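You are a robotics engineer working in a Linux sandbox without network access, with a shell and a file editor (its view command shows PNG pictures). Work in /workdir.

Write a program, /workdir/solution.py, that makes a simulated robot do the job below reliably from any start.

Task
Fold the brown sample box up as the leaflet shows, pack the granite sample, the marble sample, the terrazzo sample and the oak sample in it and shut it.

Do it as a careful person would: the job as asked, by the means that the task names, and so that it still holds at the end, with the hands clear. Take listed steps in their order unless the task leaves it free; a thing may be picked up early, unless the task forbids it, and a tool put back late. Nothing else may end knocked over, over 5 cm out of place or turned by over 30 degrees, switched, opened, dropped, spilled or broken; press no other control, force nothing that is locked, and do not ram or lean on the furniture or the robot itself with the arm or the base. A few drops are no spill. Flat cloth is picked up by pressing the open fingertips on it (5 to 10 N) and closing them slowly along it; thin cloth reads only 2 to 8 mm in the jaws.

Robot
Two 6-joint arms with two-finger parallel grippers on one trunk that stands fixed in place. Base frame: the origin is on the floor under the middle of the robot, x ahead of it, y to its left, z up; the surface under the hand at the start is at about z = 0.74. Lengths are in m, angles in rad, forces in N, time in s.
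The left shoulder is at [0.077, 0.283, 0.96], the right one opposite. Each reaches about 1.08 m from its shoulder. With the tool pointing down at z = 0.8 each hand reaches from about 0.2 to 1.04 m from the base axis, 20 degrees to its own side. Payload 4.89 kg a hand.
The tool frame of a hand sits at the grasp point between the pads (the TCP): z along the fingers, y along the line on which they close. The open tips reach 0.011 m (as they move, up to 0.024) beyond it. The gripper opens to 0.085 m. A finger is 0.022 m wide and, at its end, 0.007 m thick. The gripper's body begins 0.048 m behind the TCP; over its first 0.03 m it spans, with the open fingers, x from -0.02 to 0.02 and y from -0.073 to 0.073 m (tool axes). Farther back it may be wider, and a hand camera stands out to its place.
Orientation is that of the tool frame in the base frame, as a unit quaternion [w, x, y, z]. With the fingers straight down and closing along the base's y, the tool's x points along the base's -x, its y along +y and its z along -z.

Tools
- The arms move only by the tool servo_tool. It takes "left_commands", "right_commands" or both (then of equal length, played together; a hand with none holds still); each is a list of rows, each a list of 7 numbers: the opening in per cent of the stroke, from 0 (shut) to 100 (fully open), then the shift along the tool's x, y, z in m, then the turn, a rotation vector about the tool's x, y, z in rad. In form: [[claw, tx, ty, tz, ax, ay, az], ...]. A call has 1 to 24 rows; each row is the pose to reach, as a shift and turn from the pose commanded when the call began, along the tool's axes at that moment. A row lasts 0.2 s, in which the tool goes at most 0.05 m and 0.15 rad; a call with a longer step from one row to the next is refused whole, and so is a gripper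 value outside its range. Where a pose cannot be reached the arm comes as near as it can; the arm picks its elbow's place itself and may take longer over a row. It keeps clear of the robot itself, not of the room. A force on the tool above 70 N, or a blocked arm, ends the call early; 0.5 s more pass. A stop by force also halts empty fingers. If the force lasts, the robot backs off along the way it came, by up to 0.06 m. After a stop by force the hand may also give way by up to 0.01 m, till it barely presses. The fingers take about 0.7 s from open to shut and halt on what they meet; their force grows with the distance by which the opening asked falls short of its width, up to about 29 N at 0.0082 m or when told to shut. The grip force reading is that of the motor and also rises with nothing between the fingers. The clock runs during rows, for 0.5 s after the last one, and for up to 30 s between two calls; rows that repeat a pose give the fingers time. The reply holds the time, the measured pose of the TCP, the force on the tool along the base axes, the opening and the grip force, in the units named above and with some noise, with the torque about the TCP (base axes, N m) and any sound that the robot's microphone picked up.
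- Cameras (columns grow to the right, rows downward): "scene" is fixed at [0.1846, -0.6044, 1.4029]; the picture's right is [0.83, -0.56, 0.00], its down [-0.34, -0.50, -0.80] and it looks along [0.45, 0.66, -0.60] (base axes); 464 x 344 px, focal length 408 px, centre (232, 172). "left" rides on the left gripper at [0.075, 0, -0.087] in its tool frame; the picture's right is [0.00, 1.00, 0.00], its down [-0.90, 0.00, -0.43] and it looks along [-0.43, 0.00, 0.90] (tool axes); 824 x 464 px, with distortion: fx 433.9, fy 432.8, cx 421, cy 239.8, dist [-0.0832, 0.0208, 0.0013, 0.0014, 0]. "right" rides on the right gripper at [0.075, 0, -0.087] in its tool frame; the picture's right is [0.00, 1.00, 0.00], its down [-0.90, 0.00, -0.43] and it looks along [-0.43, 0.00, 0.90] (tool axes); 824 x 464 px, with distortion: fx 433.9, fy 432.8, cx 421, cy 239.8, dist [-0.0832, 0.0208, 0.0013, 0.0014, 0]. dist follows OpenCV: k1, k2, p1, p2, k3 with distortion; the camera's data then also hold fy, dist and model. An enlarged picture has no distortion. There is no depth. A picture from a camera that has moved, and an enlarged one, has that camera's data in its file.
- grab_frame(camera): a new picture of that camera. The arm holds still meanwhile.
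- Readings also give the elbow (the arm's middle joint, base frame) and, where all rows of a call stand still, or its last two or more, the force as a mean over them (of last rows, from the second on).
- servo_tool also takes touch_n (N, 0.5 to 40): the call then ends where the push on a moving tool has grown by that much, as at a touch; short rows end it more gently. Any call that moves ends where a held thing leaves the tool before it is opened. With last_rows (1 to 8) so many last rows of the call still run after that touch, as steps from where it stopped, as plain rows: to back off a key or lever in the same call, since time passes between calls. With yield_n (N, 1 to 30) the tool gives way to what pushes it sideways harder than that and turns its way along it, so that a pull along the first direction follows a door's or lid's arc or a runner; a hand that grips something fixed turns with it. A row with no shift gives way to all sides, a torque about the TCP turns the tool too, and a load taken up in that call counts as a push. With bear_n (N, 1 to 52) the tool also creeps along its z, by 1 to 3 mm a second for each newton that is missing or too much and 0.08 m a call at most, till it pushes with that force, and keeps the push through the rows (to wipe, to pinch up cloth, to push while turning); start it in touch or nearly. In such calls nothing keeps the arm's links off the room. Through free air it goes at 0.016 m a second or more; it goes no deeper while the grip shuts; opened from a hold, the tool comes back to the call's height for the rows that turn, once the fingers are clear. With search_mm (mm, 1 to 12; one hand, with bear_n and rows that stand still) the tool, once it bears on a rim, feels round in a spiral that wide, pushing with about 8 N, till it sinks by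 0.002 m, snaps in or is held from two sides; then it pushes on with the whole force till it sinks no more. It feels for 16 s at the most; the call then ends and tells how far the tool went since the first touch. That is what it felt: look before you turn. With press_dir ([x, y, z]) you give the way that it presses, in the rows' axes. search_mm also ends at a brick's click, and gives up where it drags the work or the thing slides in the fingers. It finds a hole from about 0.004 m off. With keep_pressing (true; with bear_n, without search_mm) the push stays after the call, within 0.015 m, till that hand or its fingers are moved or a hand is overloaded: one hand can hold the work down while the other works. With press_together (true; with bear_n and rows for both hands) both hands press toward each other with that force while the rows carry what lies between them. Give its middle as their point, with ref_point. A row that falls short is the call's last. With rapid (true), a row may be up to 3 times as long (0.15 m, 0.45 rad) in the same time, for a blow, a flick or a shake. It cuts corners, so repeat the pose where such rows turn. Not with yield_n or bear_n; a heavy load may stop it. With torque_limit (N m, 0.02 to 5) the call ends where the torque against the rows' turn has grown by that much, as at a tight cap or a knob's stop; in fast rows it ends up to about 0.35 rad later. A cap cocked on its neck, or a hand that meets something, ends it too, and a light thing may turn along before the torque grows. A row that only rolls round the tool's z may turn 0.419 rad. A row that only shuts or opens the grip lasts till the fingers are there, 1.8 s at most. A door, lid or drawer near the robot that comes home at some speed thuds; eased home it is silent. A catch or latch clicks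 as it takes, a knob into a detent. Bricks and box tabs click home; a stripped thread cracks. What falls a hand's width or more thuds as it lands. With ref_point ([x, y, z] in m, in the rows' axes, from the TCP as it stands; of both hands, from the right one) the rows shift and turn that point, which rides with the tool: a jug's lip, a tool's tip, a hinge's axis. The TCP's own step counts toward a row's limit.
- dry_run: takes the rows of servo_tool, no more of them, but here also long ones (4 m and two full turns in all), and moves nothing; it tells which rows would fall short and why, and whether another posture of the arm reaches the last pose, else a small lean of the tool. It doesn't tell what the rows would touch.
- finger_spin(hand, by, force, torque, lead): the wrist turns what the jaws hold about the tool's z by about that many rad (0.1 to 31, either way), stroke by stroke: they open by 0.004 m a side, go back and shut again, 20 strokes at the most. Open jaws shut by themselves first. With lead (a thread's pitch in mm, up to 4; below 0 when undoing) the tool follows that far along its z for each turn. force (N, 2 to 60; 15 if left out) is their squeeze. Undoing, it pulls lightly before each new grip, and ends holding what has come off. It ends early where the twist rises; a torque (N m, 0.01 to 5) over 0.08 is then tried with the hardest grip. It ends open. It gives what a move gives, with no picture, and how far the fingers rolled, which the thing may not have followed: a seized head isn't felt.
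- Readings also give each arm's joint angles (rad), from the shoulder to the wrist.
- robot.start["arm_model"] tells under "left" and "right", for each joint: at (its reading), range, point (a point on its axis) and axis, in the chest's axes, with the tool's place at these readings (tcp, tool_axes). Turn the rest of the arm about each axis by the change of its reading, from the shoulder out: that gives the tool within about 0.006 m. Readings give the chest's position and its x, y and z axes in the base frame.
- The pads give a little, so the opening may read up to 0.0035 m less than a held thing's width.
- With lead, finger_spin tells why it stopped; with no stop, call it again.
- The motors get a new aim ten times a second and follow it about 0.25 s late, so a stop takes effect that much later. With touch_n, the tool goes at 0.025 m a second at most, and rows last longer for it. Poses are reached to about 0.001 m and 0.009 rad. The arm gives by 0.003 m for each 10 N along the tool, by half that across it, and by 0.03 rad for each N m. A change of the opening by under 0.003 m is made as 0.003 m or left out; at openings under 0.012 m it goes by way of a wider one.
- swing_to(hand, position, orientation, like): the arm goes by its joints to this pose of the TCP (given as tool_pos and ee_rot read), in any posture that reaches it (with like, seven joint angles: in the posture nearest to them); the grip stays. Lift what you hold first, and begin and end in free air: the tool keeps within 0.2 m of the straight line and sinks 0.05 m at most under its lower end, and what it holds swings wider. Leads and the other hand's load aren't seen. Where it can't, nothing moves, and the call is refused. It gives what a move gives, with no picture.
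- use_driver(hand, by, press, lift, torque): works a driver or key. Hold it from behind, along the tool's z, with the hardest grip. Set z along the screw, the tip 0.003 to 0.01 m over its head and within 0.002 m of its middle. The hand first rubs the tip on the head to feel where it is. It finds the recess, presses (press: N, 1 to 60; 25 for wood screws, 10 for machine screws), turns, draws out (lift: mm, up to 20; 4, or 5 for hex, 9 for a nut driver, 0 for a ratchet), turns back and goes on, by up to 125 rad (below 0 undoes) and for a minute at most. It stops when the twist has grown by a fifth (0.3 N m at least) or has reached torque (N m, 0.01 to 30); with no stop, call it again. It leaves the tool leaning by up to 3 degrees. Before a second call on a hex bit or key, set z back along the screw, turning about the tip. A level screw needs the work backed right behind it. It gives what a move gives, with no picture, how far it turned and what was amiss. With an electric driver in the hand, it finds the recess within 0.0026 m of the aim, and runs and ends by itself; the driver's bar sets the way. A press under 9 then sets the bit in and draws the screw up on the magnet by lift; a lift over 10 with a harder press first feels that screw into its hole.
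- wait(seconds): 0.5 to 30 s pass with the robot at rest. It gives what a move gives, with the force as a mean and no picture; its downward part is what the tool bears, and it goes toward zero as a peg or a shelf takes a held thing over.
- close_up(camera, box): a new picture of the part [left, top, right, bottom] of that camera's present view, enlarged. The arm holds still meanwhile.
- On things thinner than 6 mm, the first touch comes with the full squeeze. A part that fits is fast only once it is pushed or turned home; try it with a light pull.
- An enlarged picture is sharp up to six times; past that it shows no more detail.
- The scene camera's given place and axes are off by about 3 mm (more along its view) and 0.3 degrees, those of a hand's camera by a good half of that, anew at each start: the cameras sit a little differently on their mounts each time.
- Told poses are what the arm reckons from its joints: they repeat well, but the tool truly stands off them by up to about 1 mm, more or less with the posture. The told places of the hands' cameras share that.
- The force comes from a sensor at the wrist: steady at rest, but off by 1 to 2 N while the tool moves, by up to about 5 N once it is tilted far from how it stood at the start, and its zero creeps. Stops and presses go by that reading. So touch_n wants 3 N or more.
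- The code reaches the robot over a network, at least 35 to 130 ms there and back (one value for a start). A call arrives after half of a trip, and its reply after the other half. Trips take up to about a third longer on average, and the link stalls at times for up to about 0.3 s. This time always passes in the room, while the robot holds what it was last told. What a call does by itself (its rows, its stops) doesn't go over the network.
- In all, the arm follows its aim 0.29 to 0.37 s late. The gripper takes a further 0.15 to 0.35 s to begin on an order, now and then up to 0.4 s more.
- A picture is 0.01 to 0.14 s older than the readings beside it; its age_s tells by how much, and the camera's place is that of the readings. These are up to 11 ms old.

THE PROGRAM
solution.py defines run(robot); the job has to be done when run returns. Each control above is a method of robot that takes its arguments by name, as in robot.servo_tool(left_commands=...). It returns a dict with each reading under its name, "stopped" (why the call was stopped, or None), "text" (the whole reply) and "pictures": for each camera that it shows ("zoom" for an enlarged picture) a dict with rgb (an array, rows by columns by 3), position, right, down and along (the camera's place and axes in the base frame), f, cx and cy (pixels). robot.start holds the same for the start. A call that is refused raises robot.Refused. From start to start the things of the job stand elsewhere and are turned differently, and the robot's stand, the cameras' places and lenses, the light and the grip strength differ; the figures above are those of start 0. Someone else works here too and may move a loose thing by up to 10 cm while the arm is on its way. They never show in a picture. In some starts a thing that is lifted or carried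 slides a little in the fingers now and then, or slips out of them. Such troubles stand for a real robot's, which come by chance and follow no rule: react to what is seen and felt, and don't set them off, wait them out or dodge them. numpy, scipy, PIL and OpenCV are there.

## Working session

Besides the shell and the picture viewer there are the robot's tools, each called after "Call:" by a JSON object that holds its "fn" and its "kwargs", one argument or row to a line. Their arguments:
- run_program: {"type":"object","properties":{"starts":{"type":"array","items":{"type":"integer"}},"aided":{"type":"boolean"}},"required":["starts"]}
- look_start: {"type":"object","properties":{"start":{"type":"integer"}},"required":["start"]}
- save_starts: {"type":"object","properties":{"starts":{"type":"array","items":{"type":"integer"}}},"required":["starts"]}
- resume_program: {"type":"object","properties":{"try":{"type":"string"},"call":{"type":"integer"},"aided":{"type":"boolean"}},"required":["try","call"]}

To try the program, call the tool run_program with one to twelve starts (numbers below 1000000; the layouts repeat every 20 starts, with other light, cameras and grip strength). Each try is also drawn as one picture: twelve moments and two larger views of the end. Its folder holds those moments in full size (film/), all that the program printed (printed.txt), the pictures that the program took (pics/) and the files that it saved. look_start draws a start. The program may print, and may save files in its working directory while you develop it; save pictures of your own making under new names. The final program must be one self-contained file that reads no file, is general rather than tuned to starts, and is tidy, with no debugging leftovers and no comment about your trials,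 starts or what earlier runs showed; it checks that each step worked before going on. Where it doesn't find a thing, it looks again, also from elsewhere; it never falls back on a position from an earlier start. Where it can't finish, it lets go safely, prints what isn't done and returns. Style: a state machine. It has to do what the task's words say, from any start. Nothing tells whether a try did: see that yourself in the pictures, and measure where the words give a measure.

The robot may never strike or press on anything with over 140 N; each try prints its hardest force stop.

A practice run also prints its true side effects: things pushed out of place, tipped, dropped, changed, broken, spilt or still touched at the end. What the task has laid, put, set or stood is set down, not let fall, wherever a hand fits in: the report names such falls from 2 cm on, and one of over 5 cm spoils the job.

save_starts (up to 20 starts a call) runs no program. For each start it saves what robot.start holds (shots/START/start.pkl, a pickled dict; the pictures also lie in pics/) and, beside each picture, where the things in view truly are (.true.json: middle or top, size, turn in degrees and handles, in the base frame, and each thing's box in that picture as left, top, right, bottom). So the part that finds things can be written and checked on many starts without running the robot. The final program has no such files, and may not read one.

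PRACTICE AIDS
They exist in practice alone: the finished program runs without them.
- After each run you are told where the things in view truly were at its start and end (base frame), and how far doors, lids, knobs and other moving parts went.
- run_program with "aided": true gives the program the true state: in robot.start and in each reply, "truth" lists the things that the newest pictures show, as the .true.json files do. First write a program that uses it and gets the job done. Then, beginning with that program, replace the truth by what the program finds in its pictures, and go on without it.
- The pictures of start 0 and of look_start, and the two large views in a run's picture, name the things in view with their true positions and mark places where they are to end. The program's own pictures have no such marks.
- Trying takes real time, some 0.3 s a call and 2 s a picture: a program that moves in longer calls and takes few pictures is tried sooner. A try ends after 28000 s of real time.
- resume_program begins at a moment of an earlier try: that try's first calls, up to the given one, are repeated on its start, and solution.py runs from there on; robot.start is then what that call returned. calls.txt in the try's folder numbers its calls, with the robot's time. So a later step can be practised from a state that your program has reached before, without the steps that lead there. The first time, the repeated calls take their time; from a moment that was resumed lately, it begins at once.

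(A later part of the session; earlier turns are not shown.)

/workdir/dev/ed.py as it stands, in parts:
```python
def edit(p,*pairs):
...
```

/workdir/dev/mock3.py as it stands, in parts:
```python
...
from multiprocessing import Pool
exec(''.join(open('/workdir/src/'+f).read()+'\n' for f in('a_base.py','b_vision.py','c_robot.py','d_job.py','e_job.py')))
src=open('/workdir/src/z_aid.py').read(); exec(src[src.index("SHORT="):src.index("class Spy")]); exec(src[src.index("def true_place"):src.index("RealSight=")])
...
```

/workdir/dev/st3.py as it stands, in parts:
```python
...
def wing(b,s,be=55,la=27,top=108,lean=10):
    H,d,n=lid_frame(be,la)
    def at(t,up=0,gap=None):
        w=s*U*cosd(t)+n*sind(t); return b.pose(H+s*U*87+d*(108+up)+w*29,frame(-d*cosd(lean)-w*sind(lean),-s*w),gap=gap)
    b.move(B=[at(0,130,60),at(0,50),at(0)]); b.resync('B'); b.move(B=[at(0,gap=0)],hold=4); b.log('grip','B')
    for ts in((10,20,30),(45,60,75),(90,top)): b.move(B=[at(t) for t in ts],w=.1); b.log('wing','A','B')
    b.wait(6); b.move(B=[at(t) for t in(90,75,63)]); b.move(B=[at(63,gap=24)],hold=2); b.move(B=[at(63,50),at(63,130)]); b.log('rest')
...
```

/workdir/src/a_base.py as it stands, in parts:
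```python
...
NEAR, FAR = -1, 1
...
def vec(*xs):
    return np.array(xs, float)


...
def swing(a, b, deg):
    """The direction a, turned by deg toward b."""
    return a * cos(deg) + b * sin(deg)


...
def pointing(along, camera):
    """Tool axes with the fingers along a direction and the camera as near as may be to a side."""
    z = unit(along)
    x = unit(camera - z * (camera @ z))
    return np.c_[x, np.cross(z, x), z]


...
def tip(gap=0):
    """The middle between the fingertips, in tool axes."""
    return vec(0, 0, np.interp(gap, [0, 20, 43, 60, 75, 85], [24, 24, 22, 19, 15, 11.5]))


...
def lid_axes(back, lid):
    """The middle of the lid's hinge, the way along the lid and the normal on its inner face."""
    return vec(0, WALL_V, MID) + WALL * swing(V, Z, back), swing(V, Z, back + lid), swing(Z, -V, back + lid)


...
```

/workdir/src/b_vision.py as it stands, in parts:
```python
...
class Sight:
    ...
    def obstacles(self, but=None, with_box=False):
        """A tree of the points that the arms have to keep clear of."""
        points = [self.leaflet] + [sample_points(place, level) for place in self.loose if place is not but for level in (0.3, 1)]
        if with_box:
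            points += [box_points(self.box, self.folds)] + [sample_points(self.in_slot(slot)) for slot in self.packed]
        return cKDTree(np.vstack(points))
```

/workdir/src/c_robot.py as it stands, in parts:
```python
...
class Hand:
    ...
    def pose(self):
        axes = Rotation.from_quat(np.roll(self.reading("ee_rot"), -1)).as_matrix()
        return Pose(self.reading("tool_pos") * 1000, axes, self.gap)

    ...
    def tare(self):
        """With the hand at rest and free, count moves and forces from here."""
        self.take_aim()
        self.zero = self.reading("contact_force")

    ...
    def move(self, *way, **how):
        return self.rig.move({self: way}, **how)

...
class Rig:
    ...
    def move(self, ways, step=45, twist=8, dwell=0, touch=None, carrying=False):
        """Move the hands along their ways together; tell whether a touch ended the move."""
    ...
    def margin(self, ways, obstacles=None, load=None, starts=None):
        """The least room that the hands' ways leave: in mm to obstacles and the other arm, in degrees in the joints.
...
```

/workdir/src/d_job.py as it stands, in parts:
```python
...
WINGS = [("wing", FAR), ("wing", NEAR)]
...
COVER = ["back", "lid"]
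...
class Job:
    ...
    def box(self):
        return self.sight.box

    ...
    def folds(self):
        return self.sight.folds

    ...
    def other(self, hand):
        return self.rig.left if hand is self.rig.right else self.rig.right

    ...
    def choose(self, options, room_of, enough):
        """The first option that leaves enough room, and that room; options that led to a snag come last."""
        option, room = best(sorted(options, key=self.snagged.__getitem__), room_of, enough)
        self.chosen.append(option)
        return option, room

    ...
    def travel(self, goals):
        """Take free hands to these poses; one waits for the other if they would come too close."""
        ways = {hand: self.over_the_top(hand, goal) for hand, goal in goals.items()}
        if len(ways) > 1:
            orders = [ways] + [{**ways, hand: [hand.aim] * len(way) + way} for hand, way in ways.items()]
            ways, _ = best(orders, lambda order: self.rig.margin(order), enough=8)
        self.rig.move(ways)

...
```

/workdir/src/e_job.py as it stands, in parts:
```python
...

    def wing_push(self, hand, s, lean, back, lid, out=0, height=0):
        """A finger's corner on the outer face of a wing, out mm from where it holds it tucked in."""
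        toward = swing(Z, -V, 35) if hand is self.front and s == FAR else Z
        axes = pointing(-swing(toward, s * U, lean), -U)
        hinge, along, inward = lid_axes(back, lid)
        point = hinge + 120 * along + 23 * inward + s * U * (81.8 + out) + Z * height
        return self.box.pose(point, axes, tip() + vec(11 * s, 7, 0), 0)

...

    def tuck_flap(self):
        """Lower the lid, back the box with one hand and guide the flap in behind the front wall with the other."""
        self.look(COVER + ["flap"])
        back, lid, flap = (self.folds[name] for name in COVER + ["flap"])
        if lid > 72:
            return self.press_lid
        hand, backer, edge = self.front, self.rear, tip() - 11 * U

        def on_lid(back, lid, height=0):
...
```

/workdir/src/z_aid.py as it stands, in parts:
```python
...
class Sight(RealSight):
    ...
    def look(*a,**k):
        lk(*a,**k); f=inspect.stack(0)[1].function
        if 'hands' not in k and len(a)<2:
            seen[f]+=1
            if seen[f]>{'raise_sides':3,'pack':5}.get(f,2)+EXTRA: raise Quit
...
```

```bash
cd /workdir; cat src/d_job.py
```

```text
# ------------------------------------------------------------------ the job

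SIDES = [("side", FAR), ("side", NEAR)]
EARS = [("front ear", NEAR), ("front ear", FAR), ("back ear", FAR), ("back ear", NEAR)]
WINGS = [("wing", FAR), ("wing", NEAR)]
ROLL = ["front", "top", "inner"]
COVER = ["back", "lid"]
# Places of the left hand from which it looks over the table; the right hand mirrors them.
STATIONS = [(420, 240, 1090), (640, 240, 1060), (480, 430, 1060), (740, 370, 1080), (540, 130, 1070)]
Carry = namedtuple("Carry", "hand take put height detour")
CREEP = 6  # seconds for which a fold is held, so that the card springs back less


class Job:
    """The state machine. Each state looks whether its step is done; if so it names the next
    state, if not it does the step and names itself."""

    def __init__(self, robot):
        self.rig = Rig(robot)
        self.sight = Sight(self.rig)
        self.chosen, self.snagged = [], Counter()

    def run(self):
        state, visits = self.survey, Counter()
        while state and visits[state] < 12:
            visits[state] += 1
            self.chosen.clear()
            try:
                state = state()
            except Snag as snag:
                print(f"{state.__name__}: {snag}")
                self.snagged.update(self.chosen)
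                self.back_off()
        if state:
            self.back_off()
            print(f"not done: {state.__name__.replace('_', ' ')}, and the steps after it")
        if len(self.sight.packed) < len(SAMPLE_NAMES):
            print("not packed:", ", ".join(name for name in SAMPLE_NAMES if name not in self.sight.packed.values()))

    # ---- what all states share

    @property
    def box(self):
        return self.sight.box

    @property
    def folds(self):
        return self.sight.folds

    @property
    def front(self):
        return self.rig.right if self.box.sense > 0 else self.rig.left

    @property
    def rear(self):
        return self.other(self.front)

    def other(self, hand):
        return self.rig.left if hand is self.rig.right else self.rig.right

    def own(self, hand):
        """The direction, in the box's frame, of a hand's own side."""
        return -V if hand is self.front else V

    def choose(self, options, room_of, enough):
        """The first option that leaves enough room, and that room; options that led to a snag come last."""
        option, room = best(sorted(options, key=self.snagged.__getitem__), room_of, enough)
        self.chosen.append(option)
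        return option, room

    def nudge(self, hand, shift, gap=None):
        return hand.shifted(self.box.axes @ shift, gap)

    def over_the_top(self, hand, goal):
        """A way to a pose that crosses above the box; a wound wrist turns the long way round."""
        level = box_points(self.box, self.folds, 200)[:, 2].max() + 55
        level = max(level, TABLE + 84, min(hand.aim.point[2], goal.point[2]))
        start, end = (p._replace(point=vec(*p.point[:2], max(level, p.point[2]))) for p in (hand.aim, goal))
        short = between(start, end, 0.5)
        long = short._replace(axes=short.axes @ turn(Z * 180))
        unwind = not hand.reaches(short, end) and hand.reaches(long, end)
        return [start, long if unwind else short, end, goal]

    def travel(self, goals):
        """Take free hands to these poses; one waits for the other if they would come too close."""
        ways = {hand: self.over_the_top(hand, goal) for hand, goal in goals.items()}
        if len(ways) > 1:
            orders = [ways] + [{**ways, hand: [hand.aim] * len(way) + way} for hand, way in ways.items()]
            ways, _ = best(orders, lambda order: self.rig.margin(order), enough=8)
        self.rig.move(ways)

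    def lookout(self, hand, u=-55, z=290):
        return self.box.pose(vec(u, 0, z) + 130 * self.own(hand), gap=85)

    def look(self, panels=(), hands=None):
        """Measure the box's place and these folds with the cameras of the free hands; both also note the samples."""
        hands = hands or self.rig.hands
        for spot in ((), (-20, 340), (-90, 340)):
            self.travel({hand: self.lookout(hand, *spot) for hand in hands})
            views = [self.sight.take(hand) for hand in hands]
            if self.sight.follow(views, panels):
                if len(views) > 1:
                    self.sight.spot_samples(views)
                return
        raise Snag("the box does not look as it should")

    def back_off(self):
        """Let go of everything and draw both hands back along their fingers."""
        for hand in self.rig.hands:
            with suppress(Snag):
                hand.ease_off()
                if hand.gap > 2:
                    hand.set_gap(min(85, hand.gap + 35))
            if hand.aim.point[2] < TABLE + 240:
                with suppress(Snag):
                    hand.move(hand.shifted(-60 * hand.aim.axes[:, 2]), step=12)
            hand.take_aim()

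    def pin_pose(self, hand, spot, height):
        axes = leaning(self.own(hand), 30, self.own(hand))
        return self.box.pose(spot + Z * height, axes, tip_edge(axes, -Z), 0)

    def pin(self, hand, spot, newtons=52, brace=0 * U):
        """Press the box's floor on the table with one hand, braced to a side, and look at it with the other."""
        helper = self.other(hand)
        self.travel({hand: self.pin_pose(hand, spot, 70), helper: self.lookout(helper)})
        hand.approach(self.pin_pose(hand, spot, CARD + 7))
        hand.move(self.pin_pose(hand, spot, CARD - 0.33 * newtons), step=5, dwell=1)
        if not hand.bear(self.box.axes @ brace - Z * newtons, 3.5, alone=True):
            raise Snag("nothing to press on")
        self.look(hands=[helper])
        if np.linalg.norm(self.box.where(hand.pose, tip_edge(self.box.axes.T @ hand.aim.axes, -Z))[:2] - spot[:2]) > 25:
            raise Snag("the box has been moved")

    def unpin(self, hand):
        hand.ease_off()
        hand.move(self.nudge(hand, Z * 6), step=5)

    def pinch_pose(self, hand, s, reach, lean, height=0, gap=None):
        axes = leaning(self.own(hand), lean, self.own(hand))
        return self.box.pose(vec(s * SIDE_U, 0, 28 + height) + reach * self.own(hand), axes, gap=gap)

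    def pinch(self, hand, s, reach, lean):
        """Take a side wall between the fingers, which stands it upright, and look with the other hand."""
        helper = self.other(hand)
        out = self.box.axes @ U * s * 30 * cos(self.folds["side", s])
        above, low = (self.pinch_pose(hand, s, reach, lean, height, 44) for height in (50, 0))
        self.travel({hand: above._replace(point=above.point + out), helper: self.lookout(helper)})
        hand.approach(low._replace(point=low.point + out))
        hand.move(low, low._replace(gap=0), step=5, dwell=3)
        if not 1.5 < hand.gap < 7:
            raise Snag("the side wall is not between the fingers")

    def unpinch(self, hand):
        hand.ease_off()
        hand.set_gap(44)
        hand.move(self.nudge(hand, Z * 50))

    # ---- finding the things

    def overview(self, x, y, z):
        self.rig.move({hand: [Pose(vec(x, side * y, z), DOWN, 85)] for hand, side in zip(self.rig.hands, (1, -1))})
        return [self.sight.take(hand) for hand in self.rig.hands]

    def find_samples(self):
        for station in STATIONS:
            if len(self.sight.loose) + len(self.sight.packed) < len(SAMPLE_NAMES):
                self.sight.spot_samples(self.overview(*station))

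    def survey(self):
        """Find the blank, true the cameras on it, and find the samples and the leaflet."""
        views = self.overview(*STATIONS[0])
        for station in STATIONS[1:]:
            views = views[-2:] + self.overview(*station)
            if self.sight.find_blank(views):
                break
        else:
            raise Snag("the blank is not in sight")
        close = []
        for hand in self.rig.hands:
            helper = self.other(hand)
            self.rig.move({helper: [self.box.pose(vec(-60, 0, 290) + 300 * self.own(helper))]})
            for angle in (70, 0, -70):
                camera = self.box.axes.T @ -swing(U, V if hand is self.rig.right else -V, angle)
                hand.move(self.box.pose(vec(-20, 20, 250), pointing(-Z, camera)))
                close.append(self.sight.take(hand))
        if not self.sight.calibrate(close):
            raise Snag("the pictures of the blank do not agree")
        self.sight.find_leaflet(views + close)
        self.sight.spot_samples(views + close)
        self.rig.move({hand: [self.lookout(hand)] for hand in self.rig.hands})
        self.find_samples()
        return self.raise_sides

    # ---- leaflet step 2: the sides

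    def pry_pose(self, outward, point):
        """An upright finger whose tip touches that point from outside."""
        axes = leaning(outward, -1, -U if abs(outward @ U) > 0.5 else outward)
        return self.box.pose(point, axes, tip_edge(axes, -outward), 0)

    def pry(self, hand, hinge, outward, length, start, top):
        """Press a fingertip against a panel's edge and lift it along its arc by friction."""
        edge = hinge + length * swing(outward, Z, start)
        beside = vec(*edge[:2], max(0, edge[2] - 10)) + 6 * outward
        self.travel({hand: self.pry_pose(outward, beside + Z * 60)})
        hand.approach(self.pry_pose(outward, beside + Z * 6))
        hand.move(self.pry_pose(outward, beside - outward - Z * 1.7), step=3, dwell=1)
        if beside[2] == 0:
            hand.bear(-Z * 4.5, 1.3)
        hand.move(self.nudge(hand, -12.5 * outward), step=3, dwell=1)
        if start < 10 and not hand.bear(self.box.axes @ outward * -21, 2):
            raise Snag("the finger found no edge")

        def rise(angle):
            return (length - 8) * swing(outward, Z, angle) + Z * 0.4 * min(angle, 4)

        for end, pace in ((max(36, start + 6), 1.5), (top, 3)):  # slowly while the crease gives way
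            angles = np.linspace(start, end, int((end - start) / pace) + 1)[1:]
            hand.move(*[self.nudge(hand, rise(angle) - rise(start)) for angle in angles], step=5)
            start = end
            if end < top and hand.force @ self.box.axes @ swing(outward, Z, end) < 2:
                raise Snag("the edge slipped off the finger")

    def side_room(self, s, hand, reach):
        spot = vec(s * SIDE_U, 0, MID) + reach * self.own(hand)
        way = [self.pry_pose(s * U, spot + s * U * (WALL + 6) + Z * z) for z in (60, 0)]
        way.append(self.pry_pose(s * U, on_panel(spot, s * U, Z, 136, 37)))
        holder = self.other(hand)
        starts = {hand: way[:1], holder: [self.pin_pose(holder, 25 * self.own(holder), 0)]}
        return self.rig.margin({hand: way}, self.sight.obstacles(), starts=starts)

    def raise_sides(self):
        self.look(SIDES)
        todo = [side for side in SIDES if self.folds[side] < 68]
        if not todo:
            return self.fold_ears
        s = todo[0][1]
        options = [(hand, reach) for reach in (30, 5, 55, 70) for hand in (self.front, self.rear)]
        (hand, reach), room = self.choose(options, lambda option: self.side_room(s, *option), enough=4)
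        if room < 2:
            return self.make_room
        holder = self.other(hand)
        self.pin(holder, 25 * self.own(holder), brace=8 * s * U)
        hinge, outward = vec(s * SIDE_U, 0, MID) + reach * self.own(hand), s * U
        angle = self.folds["side", s]

        def arc(t):
            return self.pry_pose(outward, on_panel(hinge, outward, Z, t, np.interp(t, [56, 90], [43, 37])))

        if angle < 45:
            self.pry(hand, hinge - Z * MID, outward, WALL, angle, 56)
            angle = 60
        else:
            start = on_panel(hinge, outward, Z, angle, 40) + outward * 18
            self.travel({hand: self.pry_pose(outward, start + Z * 60)})
            hand.approach(self.pry_pose(outward, start))
        hand.move(*map(arc, np.linspace(angle, 136, 14)), step=7)
        self.rig.wait(CREEP)
        hand.move(self.nudge(hand, 20 * outward + Z * 15), self.nudge(hand, 40 * outward + Z * 50), step=10)
        self.folds["side", s] = 78
        self.unpin(holder)
        return self.raise_sides

    def make_room(self):
        """Slide the blank away from what keeps the fingers from its edges."""
        clear = self.sight.obstacles()
        flat = box_points(self.box, self.folds, 15)
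        shifts = [r * swing(U, V, a) for r in (20, 35) for a in range(0, 360, 30)]
        shift = max(shifts, key=lambda s: clear.query(flat + self.box.axes @ s)[0].min() - 0.2 * np.linalg.norm(s))
        hand = self.front
        self.pin(hand, 60 * V, newtons=15)
        hand.move(self.nudge(hand, shift * 1.1), step=5, dwell=1)
        self.unpin(hand)
        return self.raise_sides

    # ---- leaflet step 3: the ears

    def fold_ears(self):
        self.look(SIDES + EARS)
        todo = [ear for ear in EARS if self.folds[ear] < 75]
        if not todo:
            return self.raise_front
        for ear in todo:
            self.fold_ear(*ear)
        return self.fold_ears

    def fold_ear(self, kind, s):
        hand = self.front if kind == "front ear" else self.rear
        holder, outward = self.other(hand), self.own(hand)
        self.pinch(holder, s, 30, 30)
        rest, self.folds["side", s] = self.folds["side", s], 90
        self.look(hands=[hand])
        hinge = vec(s * SIDE_U, 0, 30) + EAR_V * outward

        def arc(t, height=0):
            normal = -swing(-s * U, -outward, t)
            girth = max(np.abs(normal) @ vec(11, 7, 0), np.abs(normal) @ vec(7.5, 18, 0))
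            return self.box.pose(on_panel(hinge, outward, -s * U, t, 34) + girth * normal + Z * height, gap=0)

        self.travel({hand: arc(-15, 45)})
        hand.approach(arc(-15))
        hand.move(*map(arc, np.linspace(-15, 155, 15)), step=12)
        self.rig.wait(CREEP)
        hand.move(*map(arc, np.linspace(155, 70, 7)), arc(70, 50), step=15)
        self.unpinch(holder)
        self.folds.update({(kind, s): 88, ("side", s): rest})

    # ---- leaflet steps 4 and 5: the front wall

    def front_edge(self, u):
        return vec(u, -193 if 26 < abs(u) < 78 else -190, 0)

    def front_room(self, u):
        way = [self.pry_pose(-V, self.front_edge(u) - 6 * V + Z * z) for z in (60, 0)]
        starts = {self.front: way[:1], self.rear: [self.pin_pose(self.rear, vec(0.5 * u, 45, 0), 0)]}
        return self.rig.margin({self.front: way}, self.sight.obstacles(), starts=starts)

    def raise_front(self):
        self.look(ROLL)
        if self.folds["front"] > 30:
            return self.roll_front
        u, room = self.choose((0, 15, -15, 52, -52), self.front_room, enough=4)
        if room < 2:
            return self.make_room
        hand = self.front
        self.pin(self.rear, vec(0.5 * u, 45, 0), brace=-8 * V)

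        def push(lean, point):
            axes = leaning(-V, lean, -V)
            return self.box.pose(point, axes, tip() - 11 * U, 0)

        def under(wall, bend):
            knee = vec(u, -WALL_V, MID) + 52 * swing(-V, Z, wall)
            return on_panel(knee, -V, Z, wall + bend, 38)

        if sum(self.folds[name] for name in ROLL) < 14:
            self.pry(hand, vec(u, -139, 0), -V, -139 - self.front_edge(u)[1], 0, 59)
            radial = swing(-V, Z, 59)
            hand.move(self.nudge(hand, 10 * radial), self.nudge(hand, 10 * radial - 30 * V), step=10)
        else:
            self.travel({hand: push(30, vec(u, -200, 70))})
        hand.move(push(30, vec(u, -200, 45)), push(30, vec(u, -198, 12)), step=15)
        hand.move(push(30, vec(u, -175, 13)), step=6)
        path = ((5, 28), (15, 33), (30, 33), (45, 33), (60, 31), (75, 30), (90, 30))
        hand.move(*[push(30 * max(0, 1 - wall / 70), under(wall, bend)) for wall, bend in path], step=8)
        self.rig.wait(CREEP / 2)
        hand.move(push(0, under(75, 30)), push(0, under(60, 30)), push(0, under(60, 30) - 45 * V + Z * 10), step=15)
        self.folds.update(front=44, top=4, inner=21)
        self.unpin(self.rear)
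        return self.raise_front

    def roll_pose(self, u, finger, v, z, lean, gap):
        """The pose that puts the tip of the inner (1) or outer (-1) finger at a point."""
        return self.box.pose(vec(u, v, z), leaning(-V, lean, -U), tip(gap) + V * finger * gap / 2, gap)

    def ridge_pose(self, s, slant, camera, z):
        """The edge of the fingertips lies across the rolled wall's ridge."""
        toward = swing(V, s * U, slant)
        axes = leaning(toward, 35, camera * np.cross(toward, Z))
        return self.box.pose(vec(60 * s, -81, z), axes, tip_edge(axes, -Z), 0)

    def roll_room(self, option):
        s = option[0]
        ways = {self.front: [self.roll_pose(-45 * s, 0, -83, 15, 0, 10)],
                self.rear: [self.ridge_pose(*option, z) for z in (90, 45)]}
        return self.rig.margin(ways, self.sight.obstacles(), starts={hand: way[:1] for hand, way in ways.items()})

    def roll_front(self):
        """Roll the inner wall over between the open fingers, squeeze it flat and push its tabs home."""
        self.look(ROLL)
        if self.folds["front"] > 80:  # it stays upright only once its tabs have caught
            self.folds.update(dict.fromkeys(SIDES, 89), front=90, top=86, inner=94)
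            return self.raise_lid
        options = [(s, slant, camera) for slant in (39, 25, 55) for s, camera in ((FAR, -1), (NEAR, 1), (NEAR, -1))]
        option, _ = self.choose(options, self.roll_room, enough=10)
        hand, presser, u = self.front, self.rear, -45 * option[0]
        self.pin(presser, vec(0, 45, 0), newtons=42)
        if sum(self.folds[name] for name in ROLL) < 120:
            finger, lean = 1, 25
            path = [(-180, 90), (-165, 62), (-135, 74), (-103, 82), (-85, 84), (-74, 81), (-66, 75), (-64, 67), (-64, 53)]
        else:  # it has been rolled before and has sprung back part of the way
            finger, lean = -1, 35
            path = [(-150, 75), (-140, 45)] + [on_panel(-WALL_V * V, -V, Z, t, 44)[1:] for t in (40, 55, 70, 90)]
        way = [self.roll_pose(u, finger, v, z, lean, 32) for v, z in path]
        self.travel({hand: way[0]})
        hand.move(way[1], dwell=2)
        hand.tare()
        hand.move(*way[2:], step=7)
        for v, z, lean, gap in ((-93, 40, 12, 32), (-91, 36, 0, 32), (-90.5, 29, 0, 29), (-89.5, 22, 0, 24),
                                (-88.5, 17, 0, 17), (-88.3, 17, 0, 10.5)):
            hand.move(self.roll_pose(u, -1, v, z, lean, gap), step=4, dwell=2)
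        hand.move(self.roll_pose(u, 0, -83.1, 15, 0, 7), step=4, dwell=2)
        if not 7 < hand.gap < 12:
            raise Snag("the rolled wall is not between the fingers")
        self.unpin(presser)
        presser.move(self.nudge(presser, Z * 80), self.ridge_pose(*option, 90))
        presser.approach(self.ridge_pose(*option, 62))
        self.rig.clicked = False
        presser.move(self.ridge_pose(*option, 43), step=4, dwell=1)
        for newtons in (35, 46, 55, 55, 55, 55):
            presser.bear(-Z * newtons, 3)
            hand.bear(-Z * 14, 5)
            self.rig.wait(2)
            if self.rig.clicked:
                break
        hand.ease_off()
        hand.set_gap(50)
        if self.rig.clicked:
            presser.bear(-Z * 55, 3)
            self.rig.wait(CREEP)
            self.folds.update(front=90, top=86, inner=94)
        presser.ease_off()
        presser.move(self.nudge(presser, Z * 30), self.nudge(presser, Z * 60 + V * 80), step=20)
        hand.move(self.nudge(hand, Z * 60), step=15)
        return self.roll_front

    # ---- leaflet steps 6 and 7: the lid

    def under_lid(self, back, lid, reach=185):
        axes = leaning(V, np.interp(back + lid, [20, 138], [30, 10]), V)
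        hinge, along, inward = lid_axes(back, lid)
        return self.box.pose(hinge + reach * along - MID * inward, axes, tip() - 11 * U, 0)

    def hold_tray(self, way):
        """Hold the tray by the side wall that leaves the rear hand most room for its way."""
        def room(option):
            grip = self.pinch_pose(self.front, option[0], 41, option[1], gap=3)
            starts = {self.front: [grip], self.rear: way[:1]}
            return self.rig.margin({self.front: [grip], self.rear: way}, self.sight.obstacles(), starts=starts)

        (s, lean), _ = self.choose(product((NEAR, FAR), (40, 30)), room, enough=12)
        self.pinch(self.front, s, 41, lean)

    def raise_lid(self):
        self.look(COVER)
        if self.folds["back"] > 28:
            return self.fold_wings
        hand, holder = self.rear, self.front
        path = ((15, 12), (30, 12), (45, 12), (60, 11), (75, 10), (90, 10), (90, 22), (90, 35), (90, 48))
        self.hold_tray([self.under_lid(*p) for p in path])
        self.look(hands=[hand])
        level, pivot = holder.aim, self.box.to_base(vec(0, -WALL_V - MID, 0))

        def tipped(angle):
            axes = turn(np.cross(self.box.axes @ V, Z) * angle)
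            return Pose(pivot + axes @ (level.point - pivot), axes @ level.axes, None)

        beyond = self.under_lid(0, 0, 222)
        self.travel({hand: beyond._replace(point=beyond.point + Z * 100)})
        holder.move(tipped(5), tipped(10), step=10, twist=2)
        hand.approach(beyond._replace(point=beyond.point + Z * 42))
        hand.move(self.under_lid(10, 0, 188), step=15)
        holder.move(tipped(5), tipped(0), step=10, twist=2)
        holder.bear(-Z * 18, 4)
        hand.move(*[self.under_lid(*p) for p in path], step=20)
        self.rig.wait(CREEP)
        hand.move(*[self.under_lid(*p) for p in ((88, 35), (75, 28), (60, 24), (45, 20), (36, 18))], step=25)
        hand.move(self.nudge(hand, Z * 90))
        self.folds.update(back=43, lid=23)
        self.unpinch(holder)
        return self.raise_lid

    def wing_pose(self, s, hold, angle, height=0, gap=None):
        """The fingers reach down along the lid and hold a wing that is folded by that angle."""
        camera, lean = hold
        hinge, along, inward = lid_axes(self.folds["back"], self.folds["lid"])
        wing = swing(s * U, inward, angle)
        point = hinge + s * WING_U * U + (108 + height) * along + 29 * wing
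        return self.box.pose(point, pointing(-swing(along, wing, lean), -s * camera * wing), gap=gap)

    def wing_way(self, s, hold=(1, 10)):
        return [self.wing_pose(s, hold, *p) for p in ((60, 140, 60), (0, 140), (0, 0), (54, 0, 3), (108, 0))]

    def flap_pose(self, back, lid, angle, height=0, gap=None):
        hinge, along, inward = lid_axes(back, lid)
        flap = swing(along, inward, angle)
        return self.box.pose(hinge + LID * along + (12 + height) * flap, pointing(-flap, -U), gap=gap)

    def grip_card(self, hand):
        hand.set_gap(0)
        if not 1.5 < hand.gap < 5:
            raise Snag("the card is not between the fingers")

    def fold_wings(self):
        self.look(COVER + WINGS)
        todo = [s for kind, s in WINGS if self.folds[kind, s] < 50]
        if not todo:
            return self.fold_flap
        hand = self.rear
        self.hold_tray(self.wing_way(todo[0]))
        for s in todo:
            self.look(COVER, [hand])
            holds = [(camera, lean) for lean in (10, 4, 0) for camera in (1, -1)]
            hold, _ = self.choose(holds, lambda h: self.rig.margin({hand: self.wing_way(s, h)}, self.sight.obstacles()), 2)
            start = self.folds["wing", s]
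            self.travel({hand: self.wing_pose(s, hold, 60, 140, 60)})
            hand.move(self.wing_pose(s, hold, start, 140), self.wing_pose(s, hold, start, 60))
            hand.approach(self.wing_pose(s, hold, start))
            self.grip_card(hand)
            hand.move(*[self.wing_pose(s, hold, t) for t in np.linspace(start, 108, 10)], twist=6)
            self.rig.wait(CREEP)
            hand.move(*[self.wing_pose(s, hold, t) for t in (90, 75, 63)])
            hand.set_gap(24)
            hand.move(self.wing_pose(s, hold, 63, 140))
            self.folds["wing", s] = 62
        self.unpinch(self.front)
        return self.fold_wings

    def fold_flap(self):
        self.look(COVER + ["flap"])
        if self.folds["flap"] > 48:
            return self.pack
        hand = self.rear
        # The lid is leant back meanwhile, so that the wrist need not swing far over the tray.
        path = ((40, 22, 25), (38, 19, 50), (37, 17, 75), (35, 16, 90), (35, 16, 108))
        self.hold_tray([self.flap_pose(*p, gap=3) for p in path])
        self.look(COVER, [hand])
        back, lid, start = (self.folds[name] for name in COVER + ["flap"])
        self.travel({hand: self.flap_pose(back, lid, start, 70, 60)})
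        hand.approach(self.flap_pose(back, lid, start))
        self.grip_card(hand)
        hand.move(*[self.flap_pose(*p) for p in path if p[2] > start], step=15, twist=6)
        self.rig.wait(CREEP)
        hand.move(self.flap_pose(35, 16, 85), self.flap_pose(back, lid, 63), step=20)
        hand.set_gap(30)
        hand.move(self.flap_pose(back, lid, 63, 60))
        self.folds["flap"] = 61
        self.look(hands=[hand])
        self.unpinch(self.front)
        return self.fold_flap
```

```bash
cd /workdir; cp -r src src_bak2; cat > /tmp/p1.py <<'EOF'
import sys; sys.path.insert(0,'dev')
from ed import edit
edit('e_job.py',(('    def wing_push(','    def tuck_flap('),'''    def wing_spot(self, s, back, lid, out=0, height=0):
        """Where a finger holds a wing tucked in, or that far outside and above it."""
        hinge, along, inward = lid_axes(back, lid)
        return hinge + 120 * along + 21 * inward + s * U * (82 + out) + Z * height

    def far_wing_pose(self, hand, lean, *station):
        """A corner of the shut fingers lies on the far wing."""
        up = swing(Z, -V, 35) if hand is self.front else Z
        return self.box.pose(self.wing_spot(FAR, *station), pointing(-swing(up, U, lean), -U), tip() + vec(11, 7, 0), 0)

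    def near_wing_pose(self, lean, *station, gap=36):
        """The open jaws lie round the lid's near edge: one finger on the wing, the other behind the lid."""
        tilt = np.interp(sum(station[:2]), [55, 125], [50 - lean, 0])
        outward = swing(-U, swing(V, -Z, tilt), 30)
        axes = pointing(-swing(swing(Z, V, tilt), outward, lean), outward)
        return self.box.pose(self.wing_spot(NEAR, *station), axes, tip(gap) - vec(11, gap / 2, 0), gap)

    def tuck_wings(self):
        """Push both wings in and bring the lid over, till the side walls hold them."""
        self.look(COVER + WINGS)
        back, lid = self.folds["back"], self.folds["lid"]
        if back + lid > 130:
            return self.tuck_flap
        onward = [p for p in ((55, 27), (68, 31), (80, 36), (89, 42), (92, 50), (92, 60, 1), (92, 68, 3)) if p[0] > back + 5]
        above, beside, leave = (back, lid, 40, 90), (back, lid, 40), [(92, 66, 11, 5), (92, 66, 25, 60)]

        def ways(option, *stations):
            far, far_lean, near_lean = option
            return {far: [self.far_wing_pose(far, far_lean, *station) for station in stations],
                    self.other(far): [self.near_wing_pose(near_lean, *station) for station in stations]}

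        def room(option):
            whole = ways(option, above, beside, (back, lid), *onward, *leave)
            return self.rig.margin(whole, self.sight.obstacles(), starts=ways(option, above))

        fars = [(self.front, 10), (self.rear, 15), (self.front, 6), (self.rear, 10), (self.front, 3), (self.rear, 6)]
        option, _ = self.choose([(*far, lean) for far in fars for lean in (20, 35)], room, enough=8)
        self.travel({hand: way[0] for hand, way in ways(option, above).items()})
        self.rig.move(ways(option, beside), step=20, dwell=1)
        for hand in self.rig.hands:
            hand.tare()
        self.rig.move(ways(option, (back, lid)), step=5, dwell=1)
        self.rig.move(ways(option, *onward), step=8, dwell=1)
        self.rig.move(ways(option, *leave), step=10)
        self.folds.update(dict.fromkeys(WINGS, 88), back=90, lid=61)
        return self.tuck_wings

'''))
EOF
python3 /tmp/p1.py; cat dev/ed.py; sed -n '/def tuck_flap/,+3p' src/e_job.py; cat dev/mock3.py; cat dev/build.py
```

```text
def edit(p,*pairs):
    p='/workdir/src/'+p; s=open(p).read()
    for a,b in pairs:
        if isinstance(a,tuple):
            i=s.index(a[0]); j=s.index(a[1],i) if a[1] else len(s); s=s[:i]+b+s[j:]
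        else:
            assert a in s,a
            s=s.replace(a,b)
    open(p,'w').write(s)
    def tuck_flap(self):
        """Lower the lid, back the box with one hand and guide the flap in behind the front wall with the other."""
        self.look(COVER + ["flap"])
        back, lid, flap = (self.folds[name] for name in COVER + ["flap"])
"""run the whole Job against an ideal robot for many layouts; report clearances by state"""
import sys,os,builtins,inspect,time; sys.path.insert(0,'/workdir/dev'); os.chdir('/tmp')
import kin,pickle
from multiprocessing import Pool
exec(''.join(open('/workdir/src/'+f).read()+'\n' for f in('a_base.py','b_vision.py','c_robot.py','d_job.py','e_job.py')))
src=open('/workdir/src/z_aid.py').read(); exec(src[src.index("SHORT="):src.index("class Spy")]); exec(src[src.index("def true_place"):src.index("RealSight=")])
OUT=[]
def print(*a): OUT.append(' '.join(map(str,a)))
STATES=[n for n in dir(Job) if n.startswith(('survey','raise_','make_','fold_ears','fold_wings','fold_flap','roll_front','pack','tuck_','press_','reopen'))]
class M(kin.Mock):
    def __init__(s,n):
        s.job=None; super().__init__(n); st=pickle.load(open('/workdir/shots/%d/start.pkl'%n,'rb')); s.start.update({k:st[k] for k in('arm_model','chest position')})
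    def reply(s):
        r=super().reply(); r['text']='click'
        for h,a in s.arm.items(): r[h+'_joint angles']=np.insert(a.q,2,0)
        return r
    def servo_tool(s,**kw):
        fs=[x.function for x in inspect.stack(0)]; s.tag=([f for f in fs if f in STATES]+['back_off'])[0]; s.free='travel' in fs
        for h in s.arm:
            r=np.array(kw.get(h+'_commands',[[0]*7]))
            assert len(r)<=24
            q=Rotation.from_rotvec(np.vstack([[0,0,0],r[:,4:]])); assert (q[:-1].inv()*q[1:]).magnitude().max()<=.15 and np.linalg.norm(np.diff(np.vstack([[0,0,0],r[:,1:4]]),axis=0),axis=1).max()<=.05
        if s.free: s.tree=cKDTree(box_points(s.job.box,s.job.folds)/1000); s.moving=[h for h in s.arm if h+'_commands' in kw]
        return super().servo_tool(**kw)
    def check(s):
        super().check()
        if s.free:
            for h in s.moving:
                S,n=s.arm[h].spheres(s.gap[h]); d=s.tree.query(S[:,:3])[0]-S[:,3]
                if s.arm[h].last[0][2]>.74+.12: s.rec('box',d.min()*1000,h[0]+n[d.argmin()])
kin.LIM.update(box=8,samp=3,leaf=5,arms=17,lim=4,sv=25,table=10)
Hand.bear=lambda s,*a,**k: True
Hand.force=property(lambda s: (s.rig.job.box.axes@vec(20*np.sign(s.rig.job.box.where(s.aim)[0]),-20,20)))
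def _gap(s):
    f=sys._getframe(1); n=f.f_code.co_name
    return s.rig.robot.gap[s.name] or (3 if n in('pinch','grip_card') else 9 if n=='roll_front' else f.f_locals['width'] if n=='take_sample' else f.f_locals['slot'].width if n=='carry' else 0)
Hand.gap=property(lambda s: (lambda f: s.rig.robot.gap[s.name] if s.rig.robot.gap[s.name]>7.5 else (3 if f.f_code.co_name in('pinch','grip_card') else 9 if f.f_code.co_name=='roll_front' else f.f_locals['width'] if f.f_code.co_name=='take_sample' else f.f_locals['slot'].width if f.f_code.co_name=='carry' else s.rig.robot.gap[s.name]))(sys._getframe(1)))
RS=Sight
class Sight(RS):
    def take(s,hand): return None
    def find_blank(s,v):
        b=true_place(s.rig.robot.T); s.box=b; return True
    def calibrate(s,v): return True
    def follow(s,v,p):
        if s.folds['front']>30 and not hasattr(s,'crept'): s.crept=1; s.box=Place(s.box.x+CREPT,s.box.y,s.box.heading,s.box.sense)
        return True
    def find_leaflet(s,v):
        y0,x0,y1,x1=np.array(LEAF[s.rig.robot.n])*1000; line=np.linspace((x0,y0,TABLE),(x1,y1,TABLE),75); f=unit(np.cross(Z,line[-1]-line[0])); f*=np.sign(f[0])
        s.leaflet=np.vstack([line+r*swing(Z,f,LEAFLET_LEAN) for r in range(0,320,8)])
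    def spot_samples(s,v):
        if not s.loose and not s.packed:
            for n in SAMPLE_NAMES:
                t=s.rig.robot.T[n+' sample']; s.loose[Place(t['centre'][0]*1000,t['centre'][1]*1000,t['yaw'])]=n
    def inspect(s,v,p): del s.rig.robot.T[s.loose[p]+' sample']; return p
CREPT=10
_best=best
def best(options,f,enough=6):
    options=list(options); o=_best(options,f,enough); fn=inspect.stack(0)[1].function; fn=inspect.stack(0)[2].function if fn=='choose' else fn
    sh=lambda x: [sh(y) for y in x] if isinstance(x,tuple) else getattr(x,'name',x)
    if fn=='travel':
        if o[0] is not options[0] or o[1]<enough: print('travel<'+[x.function for x in inspect.stack(0) if x.function in STATES][0],[x is o[0] for x in options].index(True),'%.0f'%o[1],'(%.0f)'%f(options[0]))
    elif VERB or o[1]<enough: print(fn,sh(o[0]),'%.0f'%o[1])
    return o
_pc=Job.plan_carry
def pc(s,sample,slot):
    t=time.time(); o=_pc(s,sample,slot)
    if VERB or o is None: print('carry',s.sight.loose[sample],slot[:2],o and (o.hand.name,o.take,o.put,o.height,[d[0] for d in o.detour[:1]]),'%.1fs'%(time.time()-t))
    return o
Job.plan_carry=pc
VERB='-v' in sys.argv
def one(n):
    OUT.clear(); m=M(n); job=Job(m); m.job=job; job.rig.job=job
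    try: job.run()
    except Exception as e:
        import traceback; print(traceback.format_exc()[-400:])
    m.arm=m.job=m.tree=m.start=None; m.out=list(OUT); return m
if __name__=='__main__':
    ns=[int(a) for a in sys.argv[1:] if a.isdigit()] or range(20)
    with Pool(2) as p: ms=p.map(one,ns,1)
    kin.report(ms); builtins.print('t',ms[0].t)
    for m in ms:
        if m.out: builtins.print(m.n,'; '.join(dict.fromkeys(m.out))[:1500])
"""build.py dev|final [stop=STATE] [resume=STATE run=034_start6] [extra=file]"""
import sys,pickle,numpy as np
mode=sys.argv[1]; o=dict(a.split('=') for a in sys.argv[2:])
parts=['a_base','b_vision','c_robot','d_job','e_job']+['z_aid']*(mode=='dev')
s='\n\n\n'.join(open('/workdir/src/%s.py'%p).read().strip('\n') for p in parts).replace('\n\n\n    # ---- packing','\n\n    # ---- packing')+'\n'
if 'stop' in o: s+='STOP=%r\n'%o['stop']
if 'resume' in o:
    sys.path.insert(0,'/workdir/dev'); import vt
    n=int(o['run'].split('start')[1]); st=pickle.load(open('/workdir/shots/%d/start.pkl'%(n if n<40 else n%20),'rb'))
    import os
    if os.path.exists('runs/%s/look001.pkl'%o['run']):
        S=vt.Sight(vt.R); a,b=[[vt.mk(S,v) for v in vt.looks.load('runs/%s/look%03d.pkl'%(o['run'],k))['views']] for k in(1,2)]; S.find_blank(a); S.calibrate(b); S.find_leaflet(a+b)
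    else:
        import fv; S,vs=fv.survey(o['run']); S.find_leaflet(vs)
    import json,glob; T0={t['name']:t for f in glob.glob('/workdir/shots/%d/pics/*.true.json'%(n%20)) for t in json.load(open(f))['things'] if t['name'].endswith('sample')}; s+='T0=%r\n'%T0
    def pl(x): return {k:pl(v) for k,v in x.items()} if isinstance(x,dict) else np.array(x).tolist()
    s+='RESUME=%r; START0=%r\nCAMS=%r\nLEAFPTS=%r\n'%(o['resume'],pl({k:st[k] for k in('arm_model','chest position')}),[[pl(c.offset),pl(c.cast),c.gain] for c in S.cameras.values()],pl(np.int32(S.leaflet)))
if 'extra' in o: s+=open(o['extra']).read()
open('/workdir/solution.py','w').write(s); compile(s,'solution.py','exec')
```

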